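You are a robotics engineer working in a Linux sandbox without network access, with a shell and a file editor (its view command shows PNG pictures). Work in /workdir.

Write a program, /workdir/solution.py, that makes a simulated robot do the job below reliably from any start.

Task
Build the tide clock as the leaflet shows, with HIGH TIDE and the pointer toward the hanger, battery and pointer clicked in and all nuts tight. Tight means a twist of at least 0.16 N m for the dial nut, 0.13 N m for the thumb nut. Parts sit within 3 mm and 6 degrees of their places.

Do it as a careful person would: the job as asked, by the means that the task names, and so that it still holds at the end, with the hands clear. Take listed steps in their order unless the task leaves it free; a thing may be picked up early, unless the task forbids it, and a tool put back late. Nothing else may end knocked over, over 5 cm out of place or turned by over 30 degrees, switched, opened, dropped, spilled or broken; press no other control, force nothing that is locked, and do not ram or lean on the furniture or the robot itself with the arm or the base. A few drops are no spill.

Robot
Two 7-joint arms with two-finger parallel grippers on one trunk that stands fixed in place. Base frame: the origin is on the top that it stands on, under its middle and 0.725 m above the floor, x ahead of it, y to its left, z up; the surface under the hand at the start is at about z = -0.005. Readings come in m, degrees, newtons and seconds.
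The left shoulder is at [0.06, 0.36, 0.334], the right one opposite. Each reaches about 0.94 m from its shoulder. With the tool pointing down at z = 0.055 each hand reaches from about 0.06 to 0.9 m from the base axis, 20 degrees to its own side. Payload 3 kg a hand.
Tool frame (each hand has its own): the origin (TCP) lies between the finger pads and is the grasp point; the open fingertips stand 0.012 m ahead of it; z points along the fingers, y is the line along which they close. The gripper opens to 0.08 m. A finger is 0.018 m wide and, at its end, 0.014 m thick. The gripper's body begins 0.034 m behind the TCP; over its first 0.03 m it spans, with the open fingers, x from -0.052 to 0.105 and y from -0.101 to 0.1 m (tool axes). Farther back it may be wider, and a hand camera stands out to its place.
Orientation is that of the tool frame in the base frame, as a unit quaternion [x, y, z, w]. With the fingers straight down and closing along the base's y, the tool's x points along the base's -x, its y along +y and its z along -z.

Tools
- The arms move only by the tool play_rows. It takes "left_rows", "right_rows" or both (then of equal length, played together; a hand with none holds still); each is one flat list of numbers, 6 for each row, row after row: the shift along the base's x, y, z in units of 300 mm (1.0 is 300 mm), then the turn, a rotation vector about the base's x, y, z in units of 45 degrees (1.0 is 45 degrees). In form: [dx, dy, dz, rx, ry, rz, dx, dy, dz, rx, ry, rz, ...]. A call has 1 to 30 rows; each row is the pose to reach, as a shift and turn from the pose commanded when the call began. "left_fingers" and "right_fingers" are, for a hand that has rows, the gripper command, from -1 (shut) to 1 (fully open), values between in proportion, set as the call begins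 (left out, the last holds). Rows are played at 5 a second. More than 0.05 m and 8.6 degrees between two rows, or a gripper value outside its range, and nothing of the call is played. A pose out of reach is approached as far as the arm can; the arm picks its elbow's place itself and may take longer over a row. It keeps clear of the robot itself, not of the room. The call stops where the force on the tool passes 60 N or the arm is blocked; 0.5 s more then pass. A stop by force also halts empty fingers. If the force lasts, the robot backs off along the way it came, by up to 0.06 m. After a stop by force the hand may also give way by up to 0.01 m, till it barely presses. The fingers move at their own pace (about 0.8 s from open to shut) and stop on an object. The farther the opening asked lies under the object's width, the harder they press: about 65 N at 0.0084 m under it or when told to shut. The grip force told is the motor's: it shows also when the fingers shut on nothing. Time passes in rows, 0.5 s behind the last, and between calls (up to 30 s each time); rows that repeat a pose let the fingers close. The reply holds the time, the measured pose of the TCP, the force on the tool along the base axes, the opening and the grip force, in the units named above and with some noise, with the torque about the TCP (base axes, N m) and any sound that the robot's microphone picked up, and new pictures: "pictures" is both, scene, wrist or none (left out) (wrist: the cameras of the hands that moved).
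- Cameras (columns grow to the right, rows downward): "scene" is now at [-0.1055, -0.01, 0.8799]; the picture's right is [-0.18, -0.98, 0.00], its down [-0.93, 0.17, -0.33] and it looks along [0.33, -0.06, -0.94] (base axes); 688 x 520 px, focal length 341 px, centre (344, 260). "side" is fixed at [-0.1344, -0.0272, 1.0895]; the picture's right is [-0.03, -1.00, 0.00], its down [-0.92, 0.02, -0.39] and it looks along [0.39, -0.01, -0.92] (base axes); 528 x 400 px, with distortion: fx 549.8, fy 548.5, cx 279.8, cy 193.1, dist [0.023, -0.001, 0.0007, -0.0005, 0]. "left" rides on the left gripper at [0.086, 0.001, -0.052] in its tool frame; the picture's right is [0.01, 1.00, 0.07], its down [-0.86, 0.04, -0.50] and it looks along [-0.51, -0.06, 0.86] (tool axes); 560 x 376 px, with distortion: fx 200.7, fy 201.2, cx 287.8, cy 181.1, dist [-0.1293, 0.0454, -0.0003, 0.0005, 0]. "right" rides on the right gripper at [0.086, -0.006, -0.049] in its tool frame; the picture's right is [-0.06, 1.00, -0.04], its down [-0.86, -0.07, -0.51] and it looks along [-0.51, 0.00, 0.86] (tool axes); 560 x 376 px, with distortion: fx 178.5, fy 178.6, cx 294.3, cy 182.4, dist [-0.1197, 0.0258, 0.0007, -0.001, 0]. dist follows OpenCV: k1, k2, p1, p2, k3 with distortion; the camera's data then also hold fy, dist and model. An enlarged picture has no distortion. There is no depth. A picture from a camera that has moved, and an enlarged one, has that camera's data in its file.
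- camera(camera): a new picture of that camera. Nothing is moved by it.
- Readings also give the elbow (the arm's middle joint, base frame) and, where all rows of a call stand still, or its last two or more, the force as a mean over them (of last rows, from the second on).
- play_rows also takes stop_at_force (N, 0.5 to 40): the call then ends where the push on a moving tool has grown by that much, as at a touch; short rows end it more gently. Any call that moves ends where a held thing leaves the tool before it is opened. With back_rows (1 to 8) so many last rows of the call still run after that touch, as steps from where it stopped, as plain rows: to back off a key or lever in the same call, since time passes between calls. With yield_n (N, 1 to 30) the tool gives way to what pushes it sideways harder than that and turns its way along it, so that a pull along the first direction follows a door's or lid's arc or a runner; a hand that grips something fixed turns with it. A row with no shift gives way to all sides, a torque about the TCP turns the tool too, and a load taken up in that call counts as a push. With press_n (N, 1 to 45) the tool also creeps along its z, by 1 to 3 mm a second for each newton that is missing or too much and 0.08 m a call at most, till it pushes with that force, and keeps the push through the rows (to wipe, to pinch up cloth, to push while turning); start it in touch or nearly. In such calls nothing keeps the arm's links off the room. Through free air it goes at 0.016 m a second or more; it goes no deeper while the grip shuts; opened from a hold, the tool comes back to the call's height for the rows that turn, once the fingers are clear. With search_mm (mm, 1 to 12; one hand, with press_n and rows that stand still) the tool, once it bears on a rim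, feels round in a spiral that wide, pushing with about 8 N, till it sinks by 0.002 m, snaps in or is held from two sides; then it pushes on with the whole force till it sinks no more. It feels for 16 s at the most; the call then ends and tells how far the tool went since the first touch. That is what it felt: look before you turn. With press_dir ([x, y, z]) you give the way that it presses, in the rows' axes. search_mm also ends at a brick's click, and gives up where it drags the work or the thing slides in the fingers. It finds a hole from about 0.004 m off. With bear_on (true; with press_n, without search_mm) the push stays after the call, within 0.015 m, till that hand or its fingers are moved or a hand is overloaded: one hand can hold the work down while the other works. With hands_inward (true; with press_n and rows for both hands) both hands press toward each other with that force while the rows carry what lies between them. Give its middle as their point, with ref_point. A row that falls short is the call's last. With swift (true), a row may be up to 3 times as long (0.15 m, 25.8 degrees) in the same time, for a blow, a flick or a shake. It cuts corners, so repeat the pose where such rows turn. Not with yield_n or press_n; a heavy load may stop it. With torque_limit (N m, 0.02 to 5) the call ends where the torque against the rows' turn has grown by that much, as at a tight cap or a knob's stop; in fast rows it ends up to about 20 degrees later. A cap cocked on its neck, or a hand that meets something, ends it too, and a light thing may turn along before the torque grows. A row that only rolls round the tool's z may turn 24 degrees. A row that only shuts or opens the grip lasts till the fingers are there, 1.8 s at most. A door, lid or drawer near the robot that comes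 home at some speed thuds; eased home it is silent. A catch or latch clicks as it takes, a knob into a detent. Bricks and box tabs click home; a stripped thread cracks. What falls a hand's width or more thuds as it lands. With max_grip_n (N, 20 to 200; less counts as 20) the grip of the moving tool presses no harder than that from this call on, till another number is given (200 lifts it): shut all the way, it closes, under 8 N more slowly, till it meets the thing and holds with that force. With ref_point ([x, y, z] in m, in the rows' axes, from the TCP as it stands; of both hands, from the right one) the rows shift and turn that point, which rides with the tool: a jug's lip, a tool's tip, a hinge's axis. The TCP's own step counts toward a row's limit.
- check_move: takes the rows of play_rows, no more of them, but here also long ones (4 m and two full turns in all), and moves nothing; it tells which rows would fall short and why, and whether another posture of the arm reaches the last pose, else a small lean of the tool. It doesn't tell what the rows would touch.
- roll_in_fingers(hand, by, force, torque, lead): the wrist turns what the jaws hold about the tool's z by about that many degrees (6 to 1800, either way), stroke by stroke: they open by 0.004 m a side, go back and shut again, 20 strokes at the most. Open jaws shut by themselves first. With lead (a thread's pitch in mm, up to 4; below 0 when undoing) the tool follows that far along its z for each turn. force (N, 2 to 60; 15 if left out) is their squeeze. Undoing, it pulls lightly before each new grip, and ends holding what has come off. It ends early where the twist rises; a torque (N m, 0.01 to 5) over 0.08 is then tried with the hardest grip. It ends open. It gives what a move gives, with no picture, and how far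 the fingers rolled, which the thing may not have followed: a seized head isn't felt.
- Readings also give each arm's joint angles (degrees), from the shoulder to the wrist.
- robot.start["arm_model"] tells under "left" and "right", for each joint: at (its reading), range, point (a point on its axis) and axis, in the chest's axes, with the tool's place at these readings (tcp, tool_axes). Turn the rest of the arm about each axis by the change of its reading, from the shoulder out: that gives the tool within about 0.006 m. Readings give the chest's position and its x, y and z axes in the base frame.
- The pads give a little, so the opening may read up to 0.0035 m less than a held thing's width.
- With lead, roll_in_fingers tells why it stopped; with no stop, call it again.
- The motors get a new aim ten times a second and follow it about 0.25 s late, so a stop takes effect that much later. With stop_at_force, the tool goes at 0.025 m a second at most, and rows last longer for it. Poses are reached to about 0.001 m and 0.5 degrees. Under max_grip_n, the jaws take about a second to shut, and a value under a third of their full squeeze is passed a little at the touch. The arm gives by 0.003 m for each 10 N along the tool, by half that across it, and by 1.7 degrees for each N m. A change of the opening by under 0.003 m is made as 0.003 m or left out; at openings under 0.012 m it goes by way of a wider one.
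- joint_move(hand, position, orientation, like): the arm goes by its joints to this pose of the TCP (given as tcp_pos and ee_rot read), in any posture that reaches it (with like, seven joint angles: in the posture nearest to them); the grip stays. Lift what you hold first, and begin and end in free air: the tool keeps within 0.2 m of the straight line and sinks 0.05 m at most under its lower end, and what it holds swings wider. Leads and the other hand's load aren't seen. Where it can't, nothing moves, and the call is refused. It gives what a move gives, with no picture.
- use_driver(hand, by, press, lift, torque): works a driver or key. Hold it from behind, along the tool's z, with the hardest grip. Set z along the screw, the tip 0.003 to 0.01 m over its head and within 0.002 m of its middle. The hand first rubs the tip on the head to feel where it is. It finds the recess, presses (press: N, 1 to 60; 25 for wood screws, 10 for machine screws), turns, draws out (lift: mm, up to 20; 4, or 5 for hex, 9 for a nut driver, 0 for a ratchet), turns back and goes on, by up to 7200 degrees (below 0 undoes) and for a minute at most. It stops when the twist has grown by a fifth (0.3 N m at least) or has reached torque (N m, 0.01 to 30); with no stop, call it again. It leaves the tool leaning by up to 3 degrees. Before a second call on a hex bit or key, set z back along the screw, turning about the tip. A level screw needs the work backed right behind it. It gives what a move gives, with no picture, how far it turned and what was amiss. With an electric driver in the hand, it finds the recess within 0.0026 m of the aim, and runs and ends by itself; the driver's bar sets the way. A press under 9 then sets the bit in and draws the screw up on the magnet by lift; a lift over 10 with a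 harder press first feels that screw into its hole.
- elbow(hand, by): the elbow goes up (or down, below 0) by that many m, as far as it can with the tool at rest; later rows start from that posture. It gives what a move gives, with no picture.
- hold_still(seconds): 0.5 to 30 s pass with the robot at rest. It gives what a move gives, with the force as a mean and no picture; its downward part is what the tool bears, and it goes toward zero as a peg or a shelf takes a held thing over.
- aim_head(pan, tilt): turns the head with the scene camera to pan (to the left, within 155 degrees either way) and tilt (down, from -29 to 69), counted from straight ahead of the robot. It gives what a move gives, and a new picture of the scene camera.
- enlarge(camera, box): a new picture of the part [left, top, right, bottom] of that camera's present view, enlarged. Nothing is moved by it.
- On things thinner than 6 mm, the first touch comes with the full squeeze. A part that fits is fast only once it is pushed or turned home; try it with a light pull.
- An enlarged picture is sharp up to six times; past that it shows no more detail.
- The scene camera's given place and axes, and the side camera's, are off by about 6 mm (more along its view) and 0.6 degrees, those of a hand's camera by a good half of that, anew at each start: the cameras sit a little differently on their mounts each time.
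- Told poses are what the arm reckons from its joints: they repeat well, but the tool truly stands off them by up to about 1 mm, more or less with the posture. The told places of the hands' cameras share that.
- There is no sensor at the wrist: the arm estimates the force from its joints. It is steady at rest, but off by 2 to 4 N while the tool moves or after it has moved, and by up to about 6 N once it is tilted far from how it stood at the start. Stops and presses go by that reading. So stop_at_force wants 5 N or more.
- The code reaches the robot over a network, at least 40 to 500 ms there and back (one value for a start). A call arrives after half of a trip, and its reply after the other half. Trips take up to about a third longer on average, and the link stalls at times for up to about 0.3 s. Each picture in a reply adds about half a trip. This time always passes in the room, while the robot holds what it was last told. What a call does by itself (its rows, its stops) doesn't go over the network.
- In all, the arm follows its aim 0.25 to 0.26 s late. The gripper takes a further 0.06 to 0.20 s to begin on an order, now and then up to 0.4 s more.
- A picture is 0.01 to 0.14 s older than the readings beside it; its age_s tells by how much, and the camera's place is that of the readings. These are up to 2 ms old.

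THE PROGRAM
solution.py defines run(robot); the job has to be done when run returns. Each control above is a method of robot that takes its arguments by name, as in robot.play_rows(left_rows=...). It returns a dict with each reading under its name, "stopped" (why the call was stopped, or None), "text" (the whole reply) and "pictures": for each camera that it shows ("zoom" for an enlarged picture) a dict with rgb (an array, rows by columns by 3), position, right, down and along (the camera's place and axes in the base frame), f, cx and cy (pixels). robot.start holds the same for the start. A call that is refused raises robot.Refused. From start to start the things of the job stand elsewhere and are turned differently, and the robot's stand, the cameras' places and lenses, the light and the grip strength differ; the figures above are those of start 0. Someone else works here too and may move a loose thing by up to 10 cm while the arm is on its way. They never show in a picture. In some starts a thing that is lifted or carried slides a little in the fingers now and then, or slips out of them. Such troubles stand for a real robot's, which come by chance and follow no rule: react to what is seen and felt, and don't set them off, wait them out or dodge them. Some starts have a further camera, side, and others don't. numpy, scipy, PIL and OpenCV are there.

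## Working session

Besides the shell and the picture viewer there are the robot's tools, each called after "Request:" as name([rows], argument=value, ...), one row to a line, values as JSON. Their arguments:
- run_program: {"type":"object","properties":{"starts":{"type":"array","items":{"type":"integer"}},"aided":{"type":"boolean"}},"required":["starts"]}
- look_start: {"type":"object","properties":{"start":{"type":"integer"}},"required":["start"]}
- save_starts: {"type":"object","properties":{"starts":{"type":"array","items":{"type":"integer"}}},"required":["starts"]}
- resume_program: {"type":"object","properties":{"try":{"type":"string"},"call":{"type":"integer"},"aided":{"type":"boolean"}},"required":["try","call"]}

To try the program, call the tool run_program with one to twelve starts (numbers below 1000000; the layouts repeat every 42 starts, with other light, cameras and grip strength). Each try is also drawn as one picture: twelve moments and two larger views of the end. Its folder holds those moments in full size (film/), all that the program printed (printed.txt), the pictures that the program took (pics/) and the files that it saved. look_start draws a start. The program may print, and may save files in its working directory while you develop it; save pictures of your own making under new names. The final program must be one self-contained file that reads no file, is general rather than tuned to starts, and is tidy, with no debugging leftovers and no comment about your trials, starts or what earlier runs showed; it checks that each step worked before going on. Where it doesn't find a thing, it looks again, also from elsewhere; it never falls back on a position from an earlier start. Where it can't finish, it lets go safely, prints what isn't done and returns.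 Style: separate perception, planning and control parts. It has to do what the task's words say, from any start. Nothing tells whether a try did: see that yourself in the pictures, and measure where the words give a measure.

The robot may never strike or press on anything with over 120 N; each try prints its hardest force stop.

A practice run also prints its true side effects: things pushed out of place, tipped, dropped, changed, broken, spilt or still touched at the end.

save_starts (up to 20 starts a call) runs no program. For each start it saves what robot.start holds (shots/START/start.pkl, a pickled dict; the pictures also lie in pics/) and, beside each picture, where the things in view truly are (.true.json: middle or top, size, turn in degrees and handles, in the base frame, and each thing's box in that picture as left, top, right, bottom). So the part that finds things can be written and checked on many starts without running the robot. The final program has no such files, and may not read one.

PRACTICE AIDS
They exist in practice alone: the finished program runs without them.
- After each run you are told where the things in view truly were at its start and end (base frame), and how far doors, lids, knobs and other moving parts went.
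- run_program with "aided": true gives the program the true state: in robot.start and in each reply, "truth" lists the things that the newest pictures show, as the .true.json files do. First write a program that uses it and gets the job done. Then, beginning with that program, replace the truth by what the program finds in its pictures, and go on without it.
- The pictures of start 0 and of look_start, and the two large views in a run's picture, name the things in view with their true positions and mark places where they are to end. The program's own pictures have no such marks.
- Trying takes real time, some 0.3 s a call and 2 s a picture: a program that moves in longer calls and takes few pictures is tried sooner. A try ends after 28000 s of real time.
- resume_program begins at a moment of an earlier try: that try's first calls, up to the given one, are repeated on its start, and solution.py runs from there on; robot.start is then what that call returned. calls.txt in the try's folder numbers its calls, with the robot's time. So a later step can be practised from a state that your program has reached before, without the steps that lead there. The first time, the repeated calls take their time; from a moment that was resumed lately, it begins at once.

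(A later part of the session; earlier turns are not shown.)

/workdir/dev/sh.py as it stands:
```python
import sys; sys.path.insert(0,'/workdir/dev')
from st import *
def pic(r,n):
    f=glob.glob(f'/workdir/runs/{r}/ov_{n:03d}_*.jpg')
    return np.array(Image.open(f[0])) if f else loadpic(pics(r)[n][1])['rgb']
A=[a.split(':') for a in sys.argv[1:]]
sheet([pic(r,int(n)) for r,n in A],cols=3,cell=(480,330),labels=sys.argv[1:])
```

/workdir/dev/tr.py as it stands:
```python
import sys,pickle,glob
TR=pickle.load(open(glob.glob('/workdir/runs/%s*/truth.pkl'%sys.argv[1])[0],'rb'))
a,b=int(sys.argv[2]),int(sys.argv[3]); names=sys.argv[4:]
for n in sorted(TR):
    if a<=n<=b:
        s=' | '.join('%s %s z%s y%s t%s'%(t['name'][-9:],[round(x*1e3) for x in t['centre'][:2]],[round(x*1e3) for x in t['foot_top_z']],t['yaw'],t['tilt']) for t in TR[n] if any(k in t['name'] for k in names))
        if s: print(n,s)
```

```bash
cd /workdir; W=150 ./lf 038_start32 530 546 | grep -v 'check\|track_clock'; python dev/tr.py 038_start32 540 547 'wooden clock case' 'porthole ring' | uniq -f1; python dev/sh.py 038_start32:546 038_start32:552 038_start32:555 038_start32:563 038_start32:569 038_start32:583; grep -h -A14 '>> lower_into  ring' runs/03[168]_*/log.txt | grep -c . ; for r in runs/03[168]_*; do awk '/>> lower_into  ring/{f=1} f&&/FORCE/{n++} f&&/line_up ring/{m++} f&&/landed/{print FILENAME,n,m,$5,$7,$8,$9; exit}' $r/log.txt; done | sed 's/runs.//; s/.log.txt//' | paste - - -
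```

```text
530  600   . r 30 [407.0 -147.0 59.7] F [1.5 -0.4 -1.2] Tz 0.06 w24.4 stopped in row 24 (right hand): FORCE
531  601   . r 1 [407.2 -147.0 58.2] F [1.7 -0.5 -0.6] Tz 0.12 w24.4 
532  603   . r 17 [406.9 -147.1 54.2] F [2.0 0.3 -0.8] Tz 0.1 w24.4 stopped in row 7 (right hand): FORCE
533  604   . r 1 [406.9 -146.7 53.3] F [0.8 0.8 1.9] Tz 0.02 w24.4 
534  606   . r 12 [406.9 -146.7 49.4] F [2.8 -0.2 -1.0] Tz 0.06 w24.4 stopped in row 7 (right hand): FORCE
535  607   . r 1 [407.1 -146.7 49.3] F [0.8 1.1 4.6] Tz 0.06 w24.4 
536  607   line_up ring [393.2 -214.2 33.8] yaw137.4 tilt1.0 d [-0.0 0.2 0.1] sc0.17 n112 ERR[0.2 -0.2 7.8] y-1.6 truetilt9
536  607   line_up ring [397.2 -214.8 35.0] yaw137.9 tilt10.2 d [1.8 0.1 0.8] sc0.37 n99 ERR[4.2 -0.8 9.0] y-1.1 truetilt9
538  609   . r 2 [405.7 -147.8 81.4] F [1.4 0.3 -0.6] Tz 0.03 w24.4 
539  609   line_up ring [392.6 -215.2 65.8] yaw137.9 tilt0.3 d [-0.0 -0.1 0.2] sc0.33 n99 ERR[1.6 -0.2 3.8] y-1.1 truetilt6
539  609   line_up ring [391.0 -216.1 71.2] yaw137.6 tilt5.9 d [-2.4 0.2 -0.4] sc0.75 n84 ERR[0.0 -1.1 9.2] y-1.4 truetilt6
539  609   line_up case [391.7 -215.2 -5.9] yaw-42.0 d [-0.6 -0.2 -0.1] sc0.89 n72 ERR[-0.1 -0.4 0.1] y-0.0
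540  610   . r 1 [405.1 -147.5 79.9] F [0.7 0.9 -1.0] Tz 0.32 w24.4 
541  614   . r 30 [405.1 -147.7 64.1] F [1.6 0.8 -0.4] Tz 0.13 w24.4 stopped in row 19 (right hand): FORCE
542  615   . r 1 [405.5 -147.7 63.4] F [2.4 1.6 1.0] Tz 0.11 w24.4 
543  615   line_up ring [392.9 -215.1 48.5] yaw138.5 tilt1.2 d [0.1 0.4 0.2] sc0.80 n90 ERR[0.9 -0.1 2.5] y-1.5 truetilt1
545  617   . r 1 [404.3 -147.8 81.7] F [1.6 -0.3 -0.9] Tz 0.03 w24.4 
546  617   line_up ring [391.6 -215.3 66.3] yaw138.6 tilt0.4 d [0.0 -0.3 0.1] sc0.76 n90 ERR[0.6 -0.3 1.3] y-1.4
546  617   line_up case [391.1 -215.5 -5.8] yaw-41.5 d [-0.3 -0.3 0.0] sc0.90 n70 ERR[0.1 0.5 0.2] y-0.5
540 lock case [406, -199] z[-6, 61] y-42.0 t0 | hole ring [392, -215] z[63, 83] y-40.0 t0
541 lock case [405, -200] z[-6, 61] y-42.0 t0 | hole ring [392, -215] z[47, 70] y-40.0 t1
542 lock case [405, -200] z[-6, 61] y-42.0 t0 | hole ring [392, -215] z[46, 70] y-40.0 t1
545 lock case [405, -200] z[-6, 61] y-41.0 t0 | hole ring [391, -215] z[65, 86] y-40.0 t0
547 lock case [405, -200] z[-6, 61] y-41.0 t0 | hole ring [391, -215] z[63, 84] y-40.0 t0
303
031_start11 1 3 36.56 [-0.1 -0.7 2.7]	031_start12 19 32 19.78 [-1.0 0.5 42.8]	031_start2 2 2 35.26 [0.5 -0.4 1.2]
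031_start3 1 2 34.21 [-0.9 -0.5 0.2]	031_start4 1 2 33.83 [0.2 -0.0 -0.2]	031_start5 1 2 32.31 [0.6 0.5 -1.6]
031_start8 1 2 33.71 [-0.1 0.1 -0.3]	031_start9 1 2 34.02 [-0.2 0.0 0.0]	036_start0 3 5 33.94 [0.8 0.2 -0.1]
036_start13 1 2 34.33 [0.6 -0.1 0.3]	036_start21 1 2 34.25 [1.0 0.1 0.3]	036_start26 1 2 33.82 [-0.5 0.1 -0.2]
038_start10 1 2 33.90 [-0.4 0.1 -0.1]	038_start21 1 2 33.99 [0.8 0.6 -0.0]	038_start22 1 2 33.24 [0.1 -0.1 -0.8]
038_start29 1 2 33.84 [0.2 -0.2 -0.1]	038_start32 9 13 37.35 [0.1 1.5 3.4]	038_start42 1 2 34.73 [-0.2 -0.3 0.7]
```

View /tmp/m1.png

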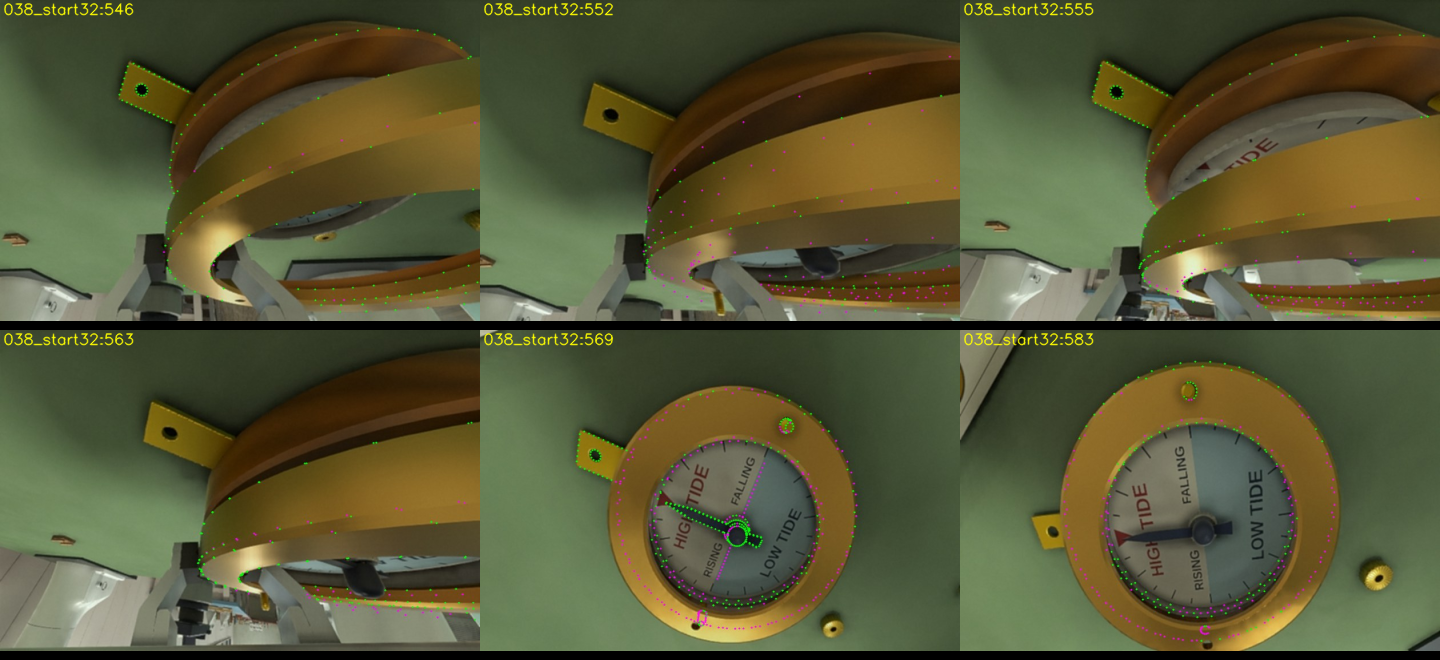

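```bash
cd /workdir; W=140 ./lg 038_start32 495 530 | grep -v 'track_clock\|seen' | cut -c1-4,10-; python dev/tr.py 038_start32 505 530 'porthole ring' | uniq -f1;  for r in runs/03[168]_*; do awk '/>> take  ring/{f=1;s=""} f&&/triangulate ring/{t=$0} f&&/line_up ring/&&n<2{n++; match($0,/\] y[-0-9.]+( |$)/); s=s substr($0,RSTART+1,RLENGTH-1)} f&&/line_up case/&&m<2{m++; match($0,/\] y[-0-9.]+( |$)/); c=substr($0,RSTART+1,RLENGTH-1)} f&&/landed/{match(t,/\] y[-0-9.]+( |$)/); print FILENAME,substr(t,RSTART+1,RLENGTH-1),"|",s,"| case",c; exit}' $r/log.txt; done | sed 's/runs.//; s/.log.txt//' | paste - -
```

```text
495 >> study  case   real858
498   find_again True case [392.2 -215.0 -5.8] yaw-42.5 sc0.68 ERR[-0.3 -0.5 0.2] y0.5
500   inspect pointer [392.7 -215.5 40.6] yaw-42.8 d [0.1 0.1 -0.3] sc0.76 n133 ERR[0.4 0.1 -0.4] y0.2
500 >> fit_part ring  real864
500 >> choose ring ring  real864
509 >> study  ring    real873
512   find_again True ring [467.0 -442.9 -5.8] yaw90.9 sc0.90 ERR[-0.0 0.1 0.2] y-0.1
514   move right clock [ 33.8 -58.5   4.5] 210 pitch 0.0 cost1.05
514 >> take  ring   real879
518   triangulate ring [467.0 -442.9 -5.7] yaw90.9 d [0.0 -0.0 0.1] sc0.82 n463 ERR[-0.0 0.1 0.3] y-0.1
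518   triangulate ring [467.0 -442.9 -5.7] yaw90.9 d [0.0 -0.0 0.0] sc0.85 n179 ERR[0.0 0.1 0.3] y-0.1
522 >> bring_over  ring  real890
526   line_up ring [393.3 -215.9 78.3] yaw138.1 tilt0.1 d [1.0 -0.7 -0.2] sc0.74 n117 ERR[0.3 0.1 0.3] y-0.9
526   line_up case [392.3 -214.7 -5.7] yaw-42.7 d [0.2 -0.0 0.1] sc0.91 n70 ERR[-0.2 -0.1 0.3] y0.3
526 >> lower_into  ring  real897
528   line_up ring [392.9 -215.8 66.1] yaw137.6 tilt0.2 d [0.6 -0.3 0.3] sc0.78 n113 ERR[-0.1 0.2 0.1] y-0.4
528   line_up case [392.4 -214.7 -5.7] yaw-42.7 d [0.3 0.0 0.1] sc0.89 n68 ERR[-0.1 -0.1 0.3] y0.3
505 hole ring [467, -443] z[-6, 13] y-89.0 t0
521 hole ring [467, -444] z[-6, 13] y-88.0 t0
522 hole ring [467, -444] z[74, 94] y-88.0 t0
524 hole ring [393, -216] z[79, 98] y-41.0 t0
525 hole ring [393, -216] z[78, 98] y-41.0 t0
527 hole ring [393, -216] z[66, 86] y-42.0 t0
529 hole ring [393, -215] z[64, 84] y-42.0 t0
530 hole ring [393, -215] z[40, 73] y-41.0 t4
031_start11  y-0.2 |  y0.6 y0.6 | case  y0.1	031_start12  y0.1 |  y-0.0 y-0.0 | case  y-0.1
031_start2  y-0.7 |  y0.1 y-0.0 | case  y-0.3	031_start3  y-0.7 |  y0.2 y-0.3 | case  y-0.5
031_start4  y-0.5 |  y-0.6 y0.1 | case  y-0.3	031_start5  y-0.3 |  y0.4 y0.4 | case  y0.3
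031_start8  y-0.5 |  y-0.3 y-0.3 | case  y-0.4	031_start9  y0.8 |  y0.2 y-0.3 | case  y-0.5
036_start0  y0.5 |  y0.4 y0.4 | case  y0.4	036_start13  y0.5 |  y-0.2 y-0.1 | case  y-0.1
036_start21  y-0.3 |  y-0.3 y0.3 | case  y0.1	036_start26  y-0.1 |  | case 
038_start10  y0.6 |  y-0.2 y-0.1 | case  y-0.3	038_start21  y-0.4 |  y0.5 y0.4 | case  y0.3
038_start22  y-0.2 |  y-0.1 y0.3  | case  y0.5	038_start29  y0.8 |  y0.7 y0.1 | case  y0.9
038_start32  y-0.1 |  y-0.9 y-0.4 | case  y0.3	038_start42  y0.2 |  y-0.4 y0.1 | case  y0.1
```

```bash
cd /workdir; ls; wc -l src/*.py dev/*.py; ls -d runs/* 2>/dev/null | tail -20
```

```text
build.py
dev
lf
lg
mont.py
pics
runs
shots
solution.py
src
start0
tools_list.py
   109 src/a_head.py
   184 src/b_shape.py
   306 src/c_models.py
   205 src/d_fit.py
   233 src/e_spot.py
   256 src/g_room.py
   213 src/h_plan.py
   254 src/k_arm.py
   272 src/m_look.py
   104 src/n_screw.py
   276 src/p_job.py
    79 dev/base.py
    56 dev/e.py
     6 dev/ed.py
   116 dev/hooks.py
    71 dev/lib.py
    17 dev/meas.py
     7 dev/sh.py
    30 dev/st.py
    77 dev/t1.py
    28 dev/t10.py
     6 dev/t11.py
    18 dev/t12.py
    27 dev/t13.py
    31 dev/t14.py
    15 dev/t15.py
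    21 dev/t16.py
    21 dev/t17.py
    15 dev/t2.py
    17 dev/t20.py
    10 dev/t21.py
     7 dev/t22.py
    17 dev/t23.py
    16 dev/t3.py
    28 dev/t4.py
    14 dev/t5.py
    19 dev/t6.py
    21 dev/t7.py
    12 dev/t8.py
    30 dev/t9.py
    17 dev/td.py
    31 dev/tp.py
    28 dev/tq.py
     7 dev/tr.py
    24 dev/tt.py
    11 dev/tw.py
    20 dev/tx.py
    21 dev/x_elbow.py
    31 dev/x_exp1.py
    35 dev/x_fetch.py
     5 dev/x_log.py
     1 dev/x_once.py
    27 dev/x_probe.py
    34 dev/x_probe2.py
    16 dev/x_probe3.py
    41 dev/x_survey.py
  3593 total
runs/036_start22
runs/036_start26
runs/036_start32
runs/036_start39
runs/037_start10
runs/037_start21
runs/037_start22
runs/037_start29
runs/037_start32
runs/037_start39
runs/037_start42
runs/037_start68
runs/038_start10
runs/038_start21
runs/038_start22
runs/038_start29
runs/038_start32
runs/038_start39
runs/038_start42
runs/038_start68
```

```bash
cd /workdir; cat src/p_job.py
```

```text
# ======================================================================================
# Control: the job
# ======================================================================================

CLICK_FORCES = (10, 17, 24, 31, 38, 44, 50, 54)
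PROBE_OFFSETS = np.vstack([np.zeros((2, 3)), around(0.8, 0, 5), around(1.6, 0, 8)]) * MM
TRIES_PER_STEP = 8


class Builder:
    """Puts the parts into the clock, one at a time."""

    def __init__(self, robot):
        self.robot = robot
        self.room = Room(find_table(View(robot.start["pictures"]["scene"], np.zeros(6)), NOMINAL_LEVEL))
        self.arms = {hand: Arm(robot, hand, self.room) for hand in HANDS}
        self.lookout = Lookout(robot, self.room, self.arms)
        self.move = None
        self.tried = []
        self.fast = False

    def candidates(self, thing, seat):
        """Moves for a thing, the best first; a change of hands counts against a move, and so do failed tries."""
        def cost(move):
            arm = self.arms[move.hand]
            return move.cost + 0.6 * arm.parked + 0.4 * (not arm.calibrated) + self.tried.count(move.key)

        def untired(moves):
            return itertools.islice((move for move in moves if self.tried.count(move.key) < 3), 30)

        direct = sorted(moves_into_clock(self.room, thing, seat), key=cost)
        yield from (move for move in direct if cost(move) < 4)
        yield from untired(moves_to_fetch(self.room, thing, seat))
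        yield from (move for move in direct if cost(move) >= 4)
        yield from untired(moves_to_make_room(self.room, thing, seat))

    def within_reach(self, move):
        """Whether the robot can get its hand to the thing, lift it and carry it to its goal."""
        arm, room = self.lookout.use(move.hand), self.room.supposing(move.thing, None)
        there = arm.way(move.taking, Bulk(move.width + SLACK_TO_TAKE), column(room, move.taking, move.laden))
        onward = room.routes(arm.hand, move.taking, tool_pose(move.goal, move.grip), move.laden)
        return bool(there) and any(arm.reaches(there + rows) for rows in itertools.islice(onward, 6))

    def choose(self, thing, seat):
        """A move that the robot can make, planned on a close look by the hand that is to make it, and that look."""
        studied = view = None
        for _ in range(5):
            move = next(filter(self.within_reach, self.candidates(thing, seat)), None)
            if move and studied == (move.hand, move.thing):
                self.tried.append(move.key)
                return move, view
            if move:
                studied, arm = (move.hand, move.thing), self.arms[move.hand]
                view = self.lookout.study(arm, move.thing, move.taking, move.width + SLACK_TO_TAKE)
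            elif not studied:
                studied, arm = (None, thing), self.lookout.use(nearer_hand(thing.body.pose.p))
                self.lookout.study(arm, thing, arm.aim)
            else:
                break
            arm.raise_elbow()
        self.lookout.doubts.append(thing)
        raise Setback(f"no hand can get at the {thing.kind.name}")

    def hover(self, arm, thing):
        """Brings the open fingers over a thing."""
        move = self.move
        height = max(thing.body.top + 0.004 - thing.body.to_room(move.grip.spot)[2], 0.016)
        pose = tool_pose(thing.body, move.grip)
        if not arm.travel(pose.raised(height), move.width + SLACK_TO_TAKE, column(self.room, pose, move.laden)):
            raise Setback(f"there is no way to the {thing.kind.name}")

    def grasp(self, arm, thing):
        pose = tool_pose(thing.body, self.move.grip)
        self.lookout.handled.add(thing.kind)
        arm.go(pose.at_height(arm.aim.p[2]))
        if arm.feel_down(pose.p[2], 2.5 * MM):
            raise Setback(f"the fingers met something above the {thing.kind.name}")
        arm.set_fingers(0.0)
        if not self.move.fills(arm.opening):
            raise Setback(f"the fingers did not close on the {thing.kind.name}")

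    def take(self, arm, thing, from_above):
        self.hover(arm, thing)
        body = triangulate(thing, self.room.level, from_above, arm.look(thing.body.edges, 0.012))
        if not body:
            raise Setback(f"the {thing.kind.name} is no longer under the hand")
        thing.body = body
        self.grasp(arm, thing)
        held = thing.body.at(arm.pose.inverse() @ thing.body.pose)
        arm.load = Thing(thing.kind, held.shifted(held.to_room(self.move.grip.spot) * (0, -1, 0)))
        self.room.loose.remove(thing)
        arm.rise()

    def let_go(self, arm):
        arm.ease_off()
        arm.set_fingers(self.move.width + SLACK_TO_LEAVE)
        arm.load = None
        arm.rise(0.02)

    def set_down(self, arm, first=()):
        """Puts the load on the table, at the first free place where nothing turns out to lie under it."""
        room, taken = self.room, []
        for goal in itertools.chain(first, resting_places(room, arm.hand, arm.load, self.move.grip), [self.move.thing.body]):
            pose = tool_pose(goal, self.move.grip)
            if any(flat_distance(goal.pose.p, place) < 0.03 for place in taken) or not arm.travel(pose.raised(0.022)):
                continue
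            arm.feel_down(pose.p[2] - 0.006)
            if arm.pose.p[2] < pose.p[2] + 0.004 or len(taken) == 2:
                room.loose.append(Thing(arm.load.kind, settled(room, arm.load.kind, goal)))
                return self.let_go(arm)
            taken.append(goal.pose.p)
            arm.rise()
        raise Setback(f"there is no free place for the {arm.load.kind.name}")

    def seat_pose(self, arm, seat, height):
        """The tool's pose that holds the load upright over its seat, its foot at a height in the case's drawing."""
        wanted, held = self.room.seated(seat).pose, arm.load.body.pose
        planned, symmetry = self.move.goal.pose.yaw, seat.kind.symmetry
        yaw = planned + wrap(wanted.yaw - planned, symmetry) if symmetry else planned
        foot = wanted.at_height(self.room.height(height)).p
        R = turn((0, 0, yaw)) @ held.R.T if symmetry else pointing_down(yaw + self.move.grip.yaw)
        return Pose(foot - R @ held.p, R)

    def line_up(self, arm, seat):
        if not self.move.fills(arm.opening) or not self.lookout.line_up(arm, seat):
            raise Setback(f"the {seat.name} has slipped in the fingers")

    def bring_over(self, arm, seat):
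        for _ in range(3):
            if not arm.travel(self.seat_pose(arm, seat, CASE.shape.height).raised(0.018)):
                raise Setback(f"there is no way to the clock with the {seat.name}")
            if self.lookout.track_clock(arm):
                return self.line_up(arm, seat)
            self.lookout.study(arm, self.room.clock, arm.aim)
        raise Setback("the clock is not under the hand")

    def lower_into(self, arm, seat):
        """Lowers the load until it rests inside its seat; if it stops higher, lines it up anew and tries a little aside."""
        wide = seat.kind in (DIAL, RING)
        for offset in PROBE_OFFSETS:
            arm.go(self.seat_pose(arm, seat, seat.entry + 5))
            self.line_up(arm, seat)
            arm.go(self.seat_pose(arm, seat, seat.entry + 3).shifted(offset))
            if not arm.feel_down(self.seat_pose(arm, seat, seat.place[2] - 4).p[2], 1 * MM):
                break
            if wide:
                self.line_up(arm, seat)
            if arm.carried.pose.p[2] < self.room.height(seat.inside) and (arm.carried.pose.tilt < 3.5 or not wide):
                return
            if not self.lookout.track_clock(arm):
                break
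        raise Setback(f"the {seat.name} does not go into its place")

    def push_home(self, arm, z):
        """Presses harder and harder until something clicks or the tool is down at a height."""
        unloaded = arm.force - UP * TOUCH_FORCE
        for force in CLICK_FORCES:
            if not arm.heard_click and arm.pose.p[2] > z:
                arm.push(-force * UP, unloaded)

    def press_in(self, arm, seat):
        """Clicks in a part that lies on its catch, with the tips of the shut fingers."""
        room, part = self.room, self.room.seated(seat)
        top = part.to_room(vec(0, -4 * (seat.kind is BATTERY), seat.kind.shape.height)) - UP * room.gap(seat)
        for pose in poses_to_press(room, arm.hand, top, part.pose.yaw + vec(90, 270)):
            if arm.travel(pose.raised(0.026), 0.0):
                arm.go(pose.raised(0.01))
                arm.feel_down(pose.p[2] - 2 * MM)
                self.push_home(arm, pose.p[2] - 1.5 * MM)
                home = arm.heard_click or arm.pose.p[2] < pose.p[2] + 1.5 * MM
                arm.rise(0.02)
                return home
        return False

    def fasten(self, arm, seat):
        """Clicks a part in or screws it down, if it needs that, lets go of it, and notes whether it is fast."""
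        if seat.kind in NUTS:
            arm.load = None
            self.fast = Screwing(self.lookout, arm, seat, self.move).run()
            self.let_go(arm)
        else:
            if arm.load and seat.kind is POINTER:
                self.push_home(arm, arm.pose.p[2] - 3 * MM)
            if arm.load:
                self.let_go(arm)
            self.fast = seat.kind not in (BATTERY, POINTER) or arm.heard_click or self.press_in(arm, seat)
        if self.fast:
            self.room.set_gap(seat, 0.0)

    def straighten(self, arm, seat):
        """Turns a part on the shaft until it points the right way."""
        part = Thing(seat.kind, self.room.seated(seat))
        self.hover(arm, part)
        self.grasp(arm, part)
        arm.go(tool_pose(part.body.swung(-self.room.skew(seat)), self.move.grip))
        self.let_go(arm)

    def insert(self, seat):
        """Brings a part from the table into its seat and fastens it."""
        room = self.room
        for _ in range(4):
            self.move, view = self.choose(self.lookout.find(seat.kind), seat)
            arm = self.arms[self.move.hand]
            self.take(arm, self.move.thing, view)
            if self.move.into_clock:
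                break
            self.set_down(arm, [self.move.goal])
        else:
            raise Setback(f"the {seat.name} cannot be taken so that it fits")
        self.bring_over(arm, seat)
        arm.heard_click = self.fast = False
        self.lower_into(arm, seat)
        room.build_in(seat, room.seated(seat).at_height(arm.carried.pose.p[2]))
        self.fasten(arm, seat)

    def fit_part(self, seat):
        """Puts a part in, and mends what a look at it shows, until it sits true and fast."""
        if seat not in self.room.fitted:
            self.insert(seat)
        arm = self.lookout.use(self.move.hand)
        for most_skew in (3.0, 3.0, 5.5, 5.5):
            self.lookout.inspect(arm, seat)
            if seat.kind in (DIAL, POINTER) and abs(self.room.skew(seat)) > most_skew:
                self.straighten(arm, seat)
            elif not self.fast:
                self.fasten(arm, seat)
            else:
                self.lookout.handled.discard(seat.kind)
                return self.tried.clear()
        raise Setback(f"the {seat.name} does not sit as it should")

    def free_hands(self):
        """Leaves both hands empty, open and above the table."""
        for arm in self.arms.values():
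            if arm.parked:
                continue
            if arm.load and self.move.fills(arm.opening):
                arm.rise()
                self.set_down(arm)
            elif self.move:
                self.let_go(arm)

    def attempt(self, step):
        """Does a step, starting over with a new survey after a setback; tells whether it got done."""
        for again in range(TRIES_PER_STEP):
            try:
                if again:
                    self.free_hands()
                    self.lookout.survey()
                step()
                return True
            except (Setback, self.robot.Refused) as setback:
                print(f"Setback: {setback}")
        return False

    def begin(self):
        for arm in self.arms.values():
            arm.play(straight(arm.aim, arm.aim.at_height(max(arm.aim.p[2], 0.36))))
        self.lookout.survey()

    def finish(self):
        self.free_hands()
        for arm in self.arms.values():
            arm.park()


def run(robot):
    builder = Builder(robot)
    undone = list(SEATS)
    if builder.attempt(builder.begin):
        while undone and builder.attempt(lambda: builder.fit_part(undone[0])):
            undone.pop(0)
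    builder.attempt(builder.finish)
    print("Not done: " + ", ".join(seat.name for seat in undone) if undone else "The tide clock is built.")
```

```bash
cd /workdir; cat src/a_head.py src/g_room.py
```

```text
"""Builds the tide clock: movement, battery, dial, dial nut, pointer, ring and two thumb nuts.

The file has five parts: geometry, part models, perception, planning, and control with the job.
Lengths are in metres, except in the part models, which are drawn in millimetres at nominal size.
"""
import itertools
import math
from copy import copy
from dataclasses import dataclass, field, replace
from functools import cached_property, lru_cache

import cv2
import numpy as np
from scipy.spatial.transform import Rotation

MM = 0.001
HANDS = ("left", "right")
UP = np.array([0.0, 0.0, 1.0])


# ======================================================================================
# Geometry
# ======================================================================================

def vec(*values):
    return np.array(values, float)


def unit(v):
    return v / np.maximum(np.linalg.norm(v, axis=-1, keepdims=True), 1e-12)


def wrap(angle, period=360.0):
    return (angle + period / 2) % period - period / 2


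def turn(rotvec):
    """Rotation matrix of a rotation vector in degrees."""
    return cv2.Rodrigues(np.radians(np.asarray(rotvec, float)))[0]


def turn_between(start, end):
    """Rotation vector in degrees, in base axes, that takes one orientation to another."""
    return Rotation.from_matrix(end @ start.T).as_rotvec(degrees=True)


def heading(angle):
    return vec(math.cos(math.radians(angle)), math.sin(math.radians(angle)), 0)


def bearing(v):
    return math.degrees(math.atan2(v[1], v[0]))


def flat_distance(a, b):
    return math.hypot(a[0] - b[0], a[1] - b[1])


def pointing_down(yaw, pitch=0.0):
    """Tool orientation with its x axis at a heading, then pitched about the closing line."""
    return turn((0, 0, yaw)) @ np.diag([1.0, -1.0, -1.0]) @ turn((0, pitch, 0))


@dataclass
class Pose:
    p: np.ndarray
    R: np.ndarray = field(default_factory=lambda: np.eye(3))

    @staticmethod
    def upright(p, yaw=0.0):
        return Pose(np.array(p, float), turn((0, 0, yaw)))

    @property
    def yaw(self):
        return bearing(self.R[:, 0])

    @property
    def tilt(self):
        return math.degrees(math.acos(np.clip(self.R[2, 2], -1, 1)))

    def __matmul__(self, other):
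        return Pose(self.p + self.R @ other.p, self.R @ other.R)

    def inverse(self):
        return Pose(-self.R.T @ self.p, self.R.T)

    def apply(self, points):
        return np.asarray(points, float) @ self.R.T + self.p

    def local(self, points):
        return (np.asarray(points, float) - self.p) @ self.R

    def shifted(self, offset):
        return Pose(self.p + offset, self.R)

    def raised(self, height):
        return self.shifted(UP * height)

    def at_height(self, z):
        return self.raised(z - self.p[2])

    def nudged(self, step):
        """Shifted by step[:3] and turned about its own origin by step[3:6], in base axes."""
        return Pose(self.p + step[:3], turn(step[3:6]) @ self.R)

    def toward(self, other, share):
        return self.nudged(share * np.r_[other.p - self.p, turn_between(self.R, other.R)])


# ======================================================================================
# Planning: room to move
# ======================================================================================

UPPER_ARM, FOREARM, WRIST_OFFSET, HAND_LENGTH = 0.327, 0.393, 0.088, 0.207
MIDDLE_TWIST = {"left": 135.0, "right": 225.0}
TWIST_RANGE = 156.0
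FINGERTIP = 0.012
ROW_SHIFT, ROW_TURN = 0.044, 7.5


def skin(shape, spacing):
    """Points in metres all over the boxes of a shape."""
    points = []
    for low, high in shape.boxes:
        grid = lattice(*(np.linspace(a, b, math.ceil((b - a) / spacing) + 1) for a, b in zip(low, high)))
        points.append(grid[((grid == low) | (grid == high)).any(axis=1)])
    return np.vstack(points) * MM


PALM_SKIN = skin(PALM, 16)


@lru_cache(maxsize=None)
def finger_skin(opening):
    return skin(draw_fingers(opening), 7)


def lean_and_yaw(R):
    """Splits a tool orientation into its lean from straight down (a rotation vector) and its yaw."""
    lean = unit(np.cross(-UP, R[:, 2])) * math.degrees(math.acos(np.clip(-R[2, 2], -1, 1)))
    return lean, bearing(turn(-lean) @ R[:, 0])


class Posture:
    """Roughly how an arm stands, elbow up, with its tool at a pose."""

    def __init__(self, hand, pose):
        self.shoulder = SHOULDERS[hand]
        self.pose = pose
        flange = pose.apply((0, 0, -HAND_LENGTH))
        self.swing = bearing(flange - self.shoulder)
        self.lean, yaw = lean_and_yaw(pose.R)
        self.twist = wrap(yaw - self.swing - MIDDLE_TWIST[hand])
        self.yaw = self.swing + MIDDLE_TWIST[hand] + self.twist
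        self.wrist = flange - WRIST_OFFSET * unit(np.cross(pose.R[:, 2], heading(self.swing + 90)))
        self.stretch = np.linalg.norm(self.wrist - self.shoulder)

    @property
    def possible(self):
        return 0.176 < self.stretch < 0.716 and abs(self.twist) < TWIST_RANGE

    @property
    def strain(self):
        """0 for an easy posture, about 1 for each joint that nears its limit."""
        return (max(0.0, 0.25 - self.stretch) / 0.04 + max(0.0, self.stretch - 0.62) / 0.08
                + max(0.0, abs(self.twist) - 125) / 30)

    def links(self):
        """Centres and radii of balls that cover the arm behind the gripper."""
        way = unit(self.wrist - self.shoulder)
        along = np.clip((UPPER_ARM ** 2 - FOREARM ** 2 + self.stretch ** 2) / (2 * self.stretch), -UPPER_ARM, UPPER_ARM)
        elbow = (self.shoulder + way * along
                 + np.cross(way, heading(self.swing + 90)) * math.sqrt(UPPER_ARM ** 2 - along ** 2))
        centres = [*self.pose.apply(lattice(0, 0, (-0.13, -0.19, -0.25))), self.wrist, (self.wrist + elbow) / 2, elbow]
        return np.array(centres), vec(0.07, 0.055, 0.055, 0.1, 0.09, 0.1)

    def polar(self):
        offset = self.pose.p - self.shoulder
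        return vec(math.hypot(*offset[:2]), bearing(offset), self.pose.p[2], self.yaw, *self.lean[:2])


def nearer_hand(place):
    return "left" if place[1] > 0.01 else "right"


def from_polar(hand, polar):
    radius, swing, z, yaw, *lean = polar
    return Pose(SHOULDERS[hand] + radius * heading(swing), turn((*lean, 0)) @ pointing_down(yaw)).at_height(z)


def straight(start, end, shift=ROW_SHIFT):
    """Rows from one pose to another in a straight line."""
    count = math.ceil(max(np.linalg.norm(end.p - start.p) / shift,
                          np.linalg.norm(turn_between(start.R, end.R)) / ROW_TURN, 0.5))
    return [start.toward(end, (k + 1) / count) for k in range(count)]


def sweep(hand, corners):
    """Rows along a line of polar coordinates about the arm's own foot, which keeps the wrist in its range."""
    rows = []
    for a, b in zip(corners, corners[1:]):
        step = b - a
        length = math.hypot(step[0], max(a[0], b[0]) * math.radians(step[1]), step[2])
        count = math.ceil(max(length / ROW_SHIFT, (abs(step[3]) + 1.5 * np.linalg.norm(step[4:])) / ROW_TURN))
        rows += [from_polar(hand, a + step * (k + 1) / count) for k in range(count)]
    return rows


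@dataclass
class Bulk:
    """What moves with a hand: its fingers at an opening, and a held body, placed in the tool frame."""
    opening: float
    load: Body = None

    @cached_property
    def fingers(self):
        return finger_skin(round(self.opening / MM))

    @cached_property
    def points(self):
        return np.vstack([self.fingers, self.load.edges]) if self.load else self.fingers


class Room:
    """What is known to stand where."""

    def __init__(self, table):
        self.table = table
        self.walls = Body(draw_walls(table.depth / MM, table.width / MM), table.pose)
        self.size = 1.0
        self.leaflet = None
        self.clock = None
        self.loose = []
        self.fitted = {}

    @property
    def level(self):
        return self.table.pose.p[2]

    @property
    def things(self):
        return [*filter(None, [self.clock]), *self.loose]

    @property
    def fixtures(self):
        return [TRUNK, *filter(None, [self.leaflet])]

    @property
    def obstacles(self):
        return [PLATES, *self.fixtures, *(thing.body for thing in self.things)]

    def screens(self, but=None):
        """The things that may hide another one; the rest does not, as things lie in it."""
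        return [thing.body for thing in self.things if thing is not but and thing.kind is not REST]

    def supposing(self, thing, body):
        """The room as it would be with a loose thing lying as another body, or with None, without it."""
        room = copy(self)
        room.loose = [other for other in self.loose if other is not thing] + ([Thing(thing.kind, body)] if body else [])
        return room

    def height(self, drawn):
        """The height in the room of a height in the case's drawing."""
        return self.level + drawn * self.size * MM

    def correct(self, offset, size):
        """Shifts and scales all that is known, once a hand has measured the case more exactly."""
        self.size = size
        self.table.pose = self.table.pose.shifted(offset)
        self.walls, self.leaflet = self.walls.shifted(offset), self.leaflet.shifted(offset)
        for thing in self.things:
            thing.body = Body(thing.body.shape, thing.body.pose.shifted(offset), size)

    def seated(self, seat):
        """The body of a part where it sits, or where it is to sit."""
        play = self.fitted[SEATS[0]][0] * (1, 1, 0) if seat.on_shaft else 0
        place, yaw = self.fitted.get(seat, (vec(*seat.place) + play, seat.lead))
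        clock = self.clock.body
        return Body(seat.kind.shape, Pose.upright(clock.to_room(place), clock.pose.yaw + yaw), self.size)

    def gap(self, seat):
        """How far a part in the clock still stands above its seat."""
        return (self.fitted[seat][0][2] - seat.place[2]) * self.size * MM

    def set_gap(self, seat, gap):
        self.build_in(seat, self.seated(seat).shifted(UP * (gap - self.gap(seat))))

    def skew(self, seat):
        """How far a part in the clock is turned from the way that it was meant to point."""
        return self.fitted[seat][1] - seat.lead

    def clock_without(self, left_out=None):
        """The case with the parts in it as one body."""
        shape = draw_case(("brass", 52)) if any(seat.kind is RING for seat in self.fitted) else draw_case()
        for seat, (place, yaw) in self.fitted.items():
            if seat is not left_out:
                shape.join(seat.kind.shape, place, yaw)
        return Body(shape, self.clock.body.pose, self.size)

    def build_in(self, seat, body):
        """Notes that a part sits in the clock as this body, or with None that it does not."""
        self.fitted.pop(seat, None)
        if body:
            yaw = wrap(body.pose.yaw - self.clock.body.pose.yaw, seat.kind.symmetry) if seat.kind.symmetry else 0.0
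            place = self.clock.body.to_drawing(body.pose.p)
            place[:2] = seat.place[:2] + np.clip(place - seat.place, -PLAY, PLAY)[:2]
            self.fitted[seat] = (place, yaw)
        self.clock.body = self.clock_without()
        self.clock.kind = replace(CASE, shape=self.clock.body.shape)

    def clearance(self, hand, poses, bulk, handled=None):
        """The least gap between the arm and the room at any of some tool poses; the fingers may touch one thing."""
        tips = np.vstack([pose.apply(bulk.points) for pose in poses])
        palm = np.vstack([pose.apply(PALM_SKIN) for pose in poses])
        whole = np.vstack([tips, palm])
        centres, radii = map(np.concatenate, zip(*(Posture(hand, pose).links() for pose in poses)))
        if palm[:, 2].min() < self.level + 2.5 * MM:
            return 0.0
        gaps = [POST.distance(whole).min() / 2 + 0.0035, (POST.distance(centres, 0.15) - radii).min() / 2 + 0.015]
        for side, body in COLUMNS.items():
            gaps.append(body.distance(whole).min() / 2)
            if side != hand:
                gaps.append((body.distance(centres, 0.15) - radii).min() / 2 + 0.004)
        for body in filter(None, (self.walls, self.leaflet)):
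            gaps += [body.distance(whole).min() - 0.014, (body.distance(centres, 0.15) - radii).min()]
        fingers = Body(draw_fingers(round(bulk.opening / MM)), min(poses, key=lambda pose: pose.p[2]))
        for thing in self.things:
            cradles = handled and thing.kind is REST and flat_distance(thing.body.pose.p, handled.body.pose.p) < 0.022
            if thing is handled or cradles:
                gaps.append(thing.body.distance(palm).min())
            else:
                gaps += [thing.body.distance(whole).min(), fingers.distance(thing.body.edges).min()]
        return min(gaps)

    def travel_height(self, pose, bulk):
        """The TCP height at which the hand and its load pass over everything that lies on the table."""
        hanging = pose.p[2] - pose.apply(np.vstack([bulk.points, PALM_SKIN]))[:, 2].min()
        return self.height(CASE.shape.height) + 0.014 + hanging

    def routes(self, hand, start, end, bulk):
        """Ways from one pose to another that keep clear of the room, the shorter ones first."""
        a, b = Posture(hand, start).polar(), Posture(hand, end).polar()
        lowest = max(self.travel_height(start, bulk), self.travel_height(end, bulk))
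        ends = [pose.at_height(max(pose.p[2], lowest)) for pose in (start, end)]
        needed = min(0.012, self.clearance(hand, ends, bulk)) - 0.002
        for extra in (0.0, 0.07, 0.15, 0.25):
            up, down = a.copy(), b.copy()
            up[2], down[2] = max(a[2], lowest + extra), max(b[2], lowest + extra)
            front = Posture(hand, Pose(vec(0.3, SHOULDERS[hand][1] / 6, 0), start.R)).polar()
            detours = [[], [np.r_[up[:2], down[2:]]], [np.r_[down[:2], up[2:]]],
                       [np.r_[down[0], up[1], down[2:]]], [np.r_[up[0], down[1], up[2:]]],
                       [np.r_[front[:2], up[2:]], np.r_[front[:2], down[2:]]]]
            for detour in detours:
                rows = sweep(hand, [a, up, *detour, down, b]) or [end]
                if self.clearance(hand, [*ends, *(row for row in rows if row.p[2] > lowest - 1e-5)], bulk) >= needed:
                    yield rows

    def parking_places(self, hand):
        """Poses high over an arm's own side of the table, the ones furthest out of the way first."""
        inward = -np.sign(SHOULDERS[hand][1])
        places = [from_polar(hand, (radius, swing, 0.53, swing + 180, 0, 0))
                  for swing in inward * np.arange(0, 70, 10) for radius in (0.34, 0.40, 0.46)]
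        return sorted(places, key=lambda place: -min(self.clearance(hand, [place], Bulk(0.08)), 0.02))
```

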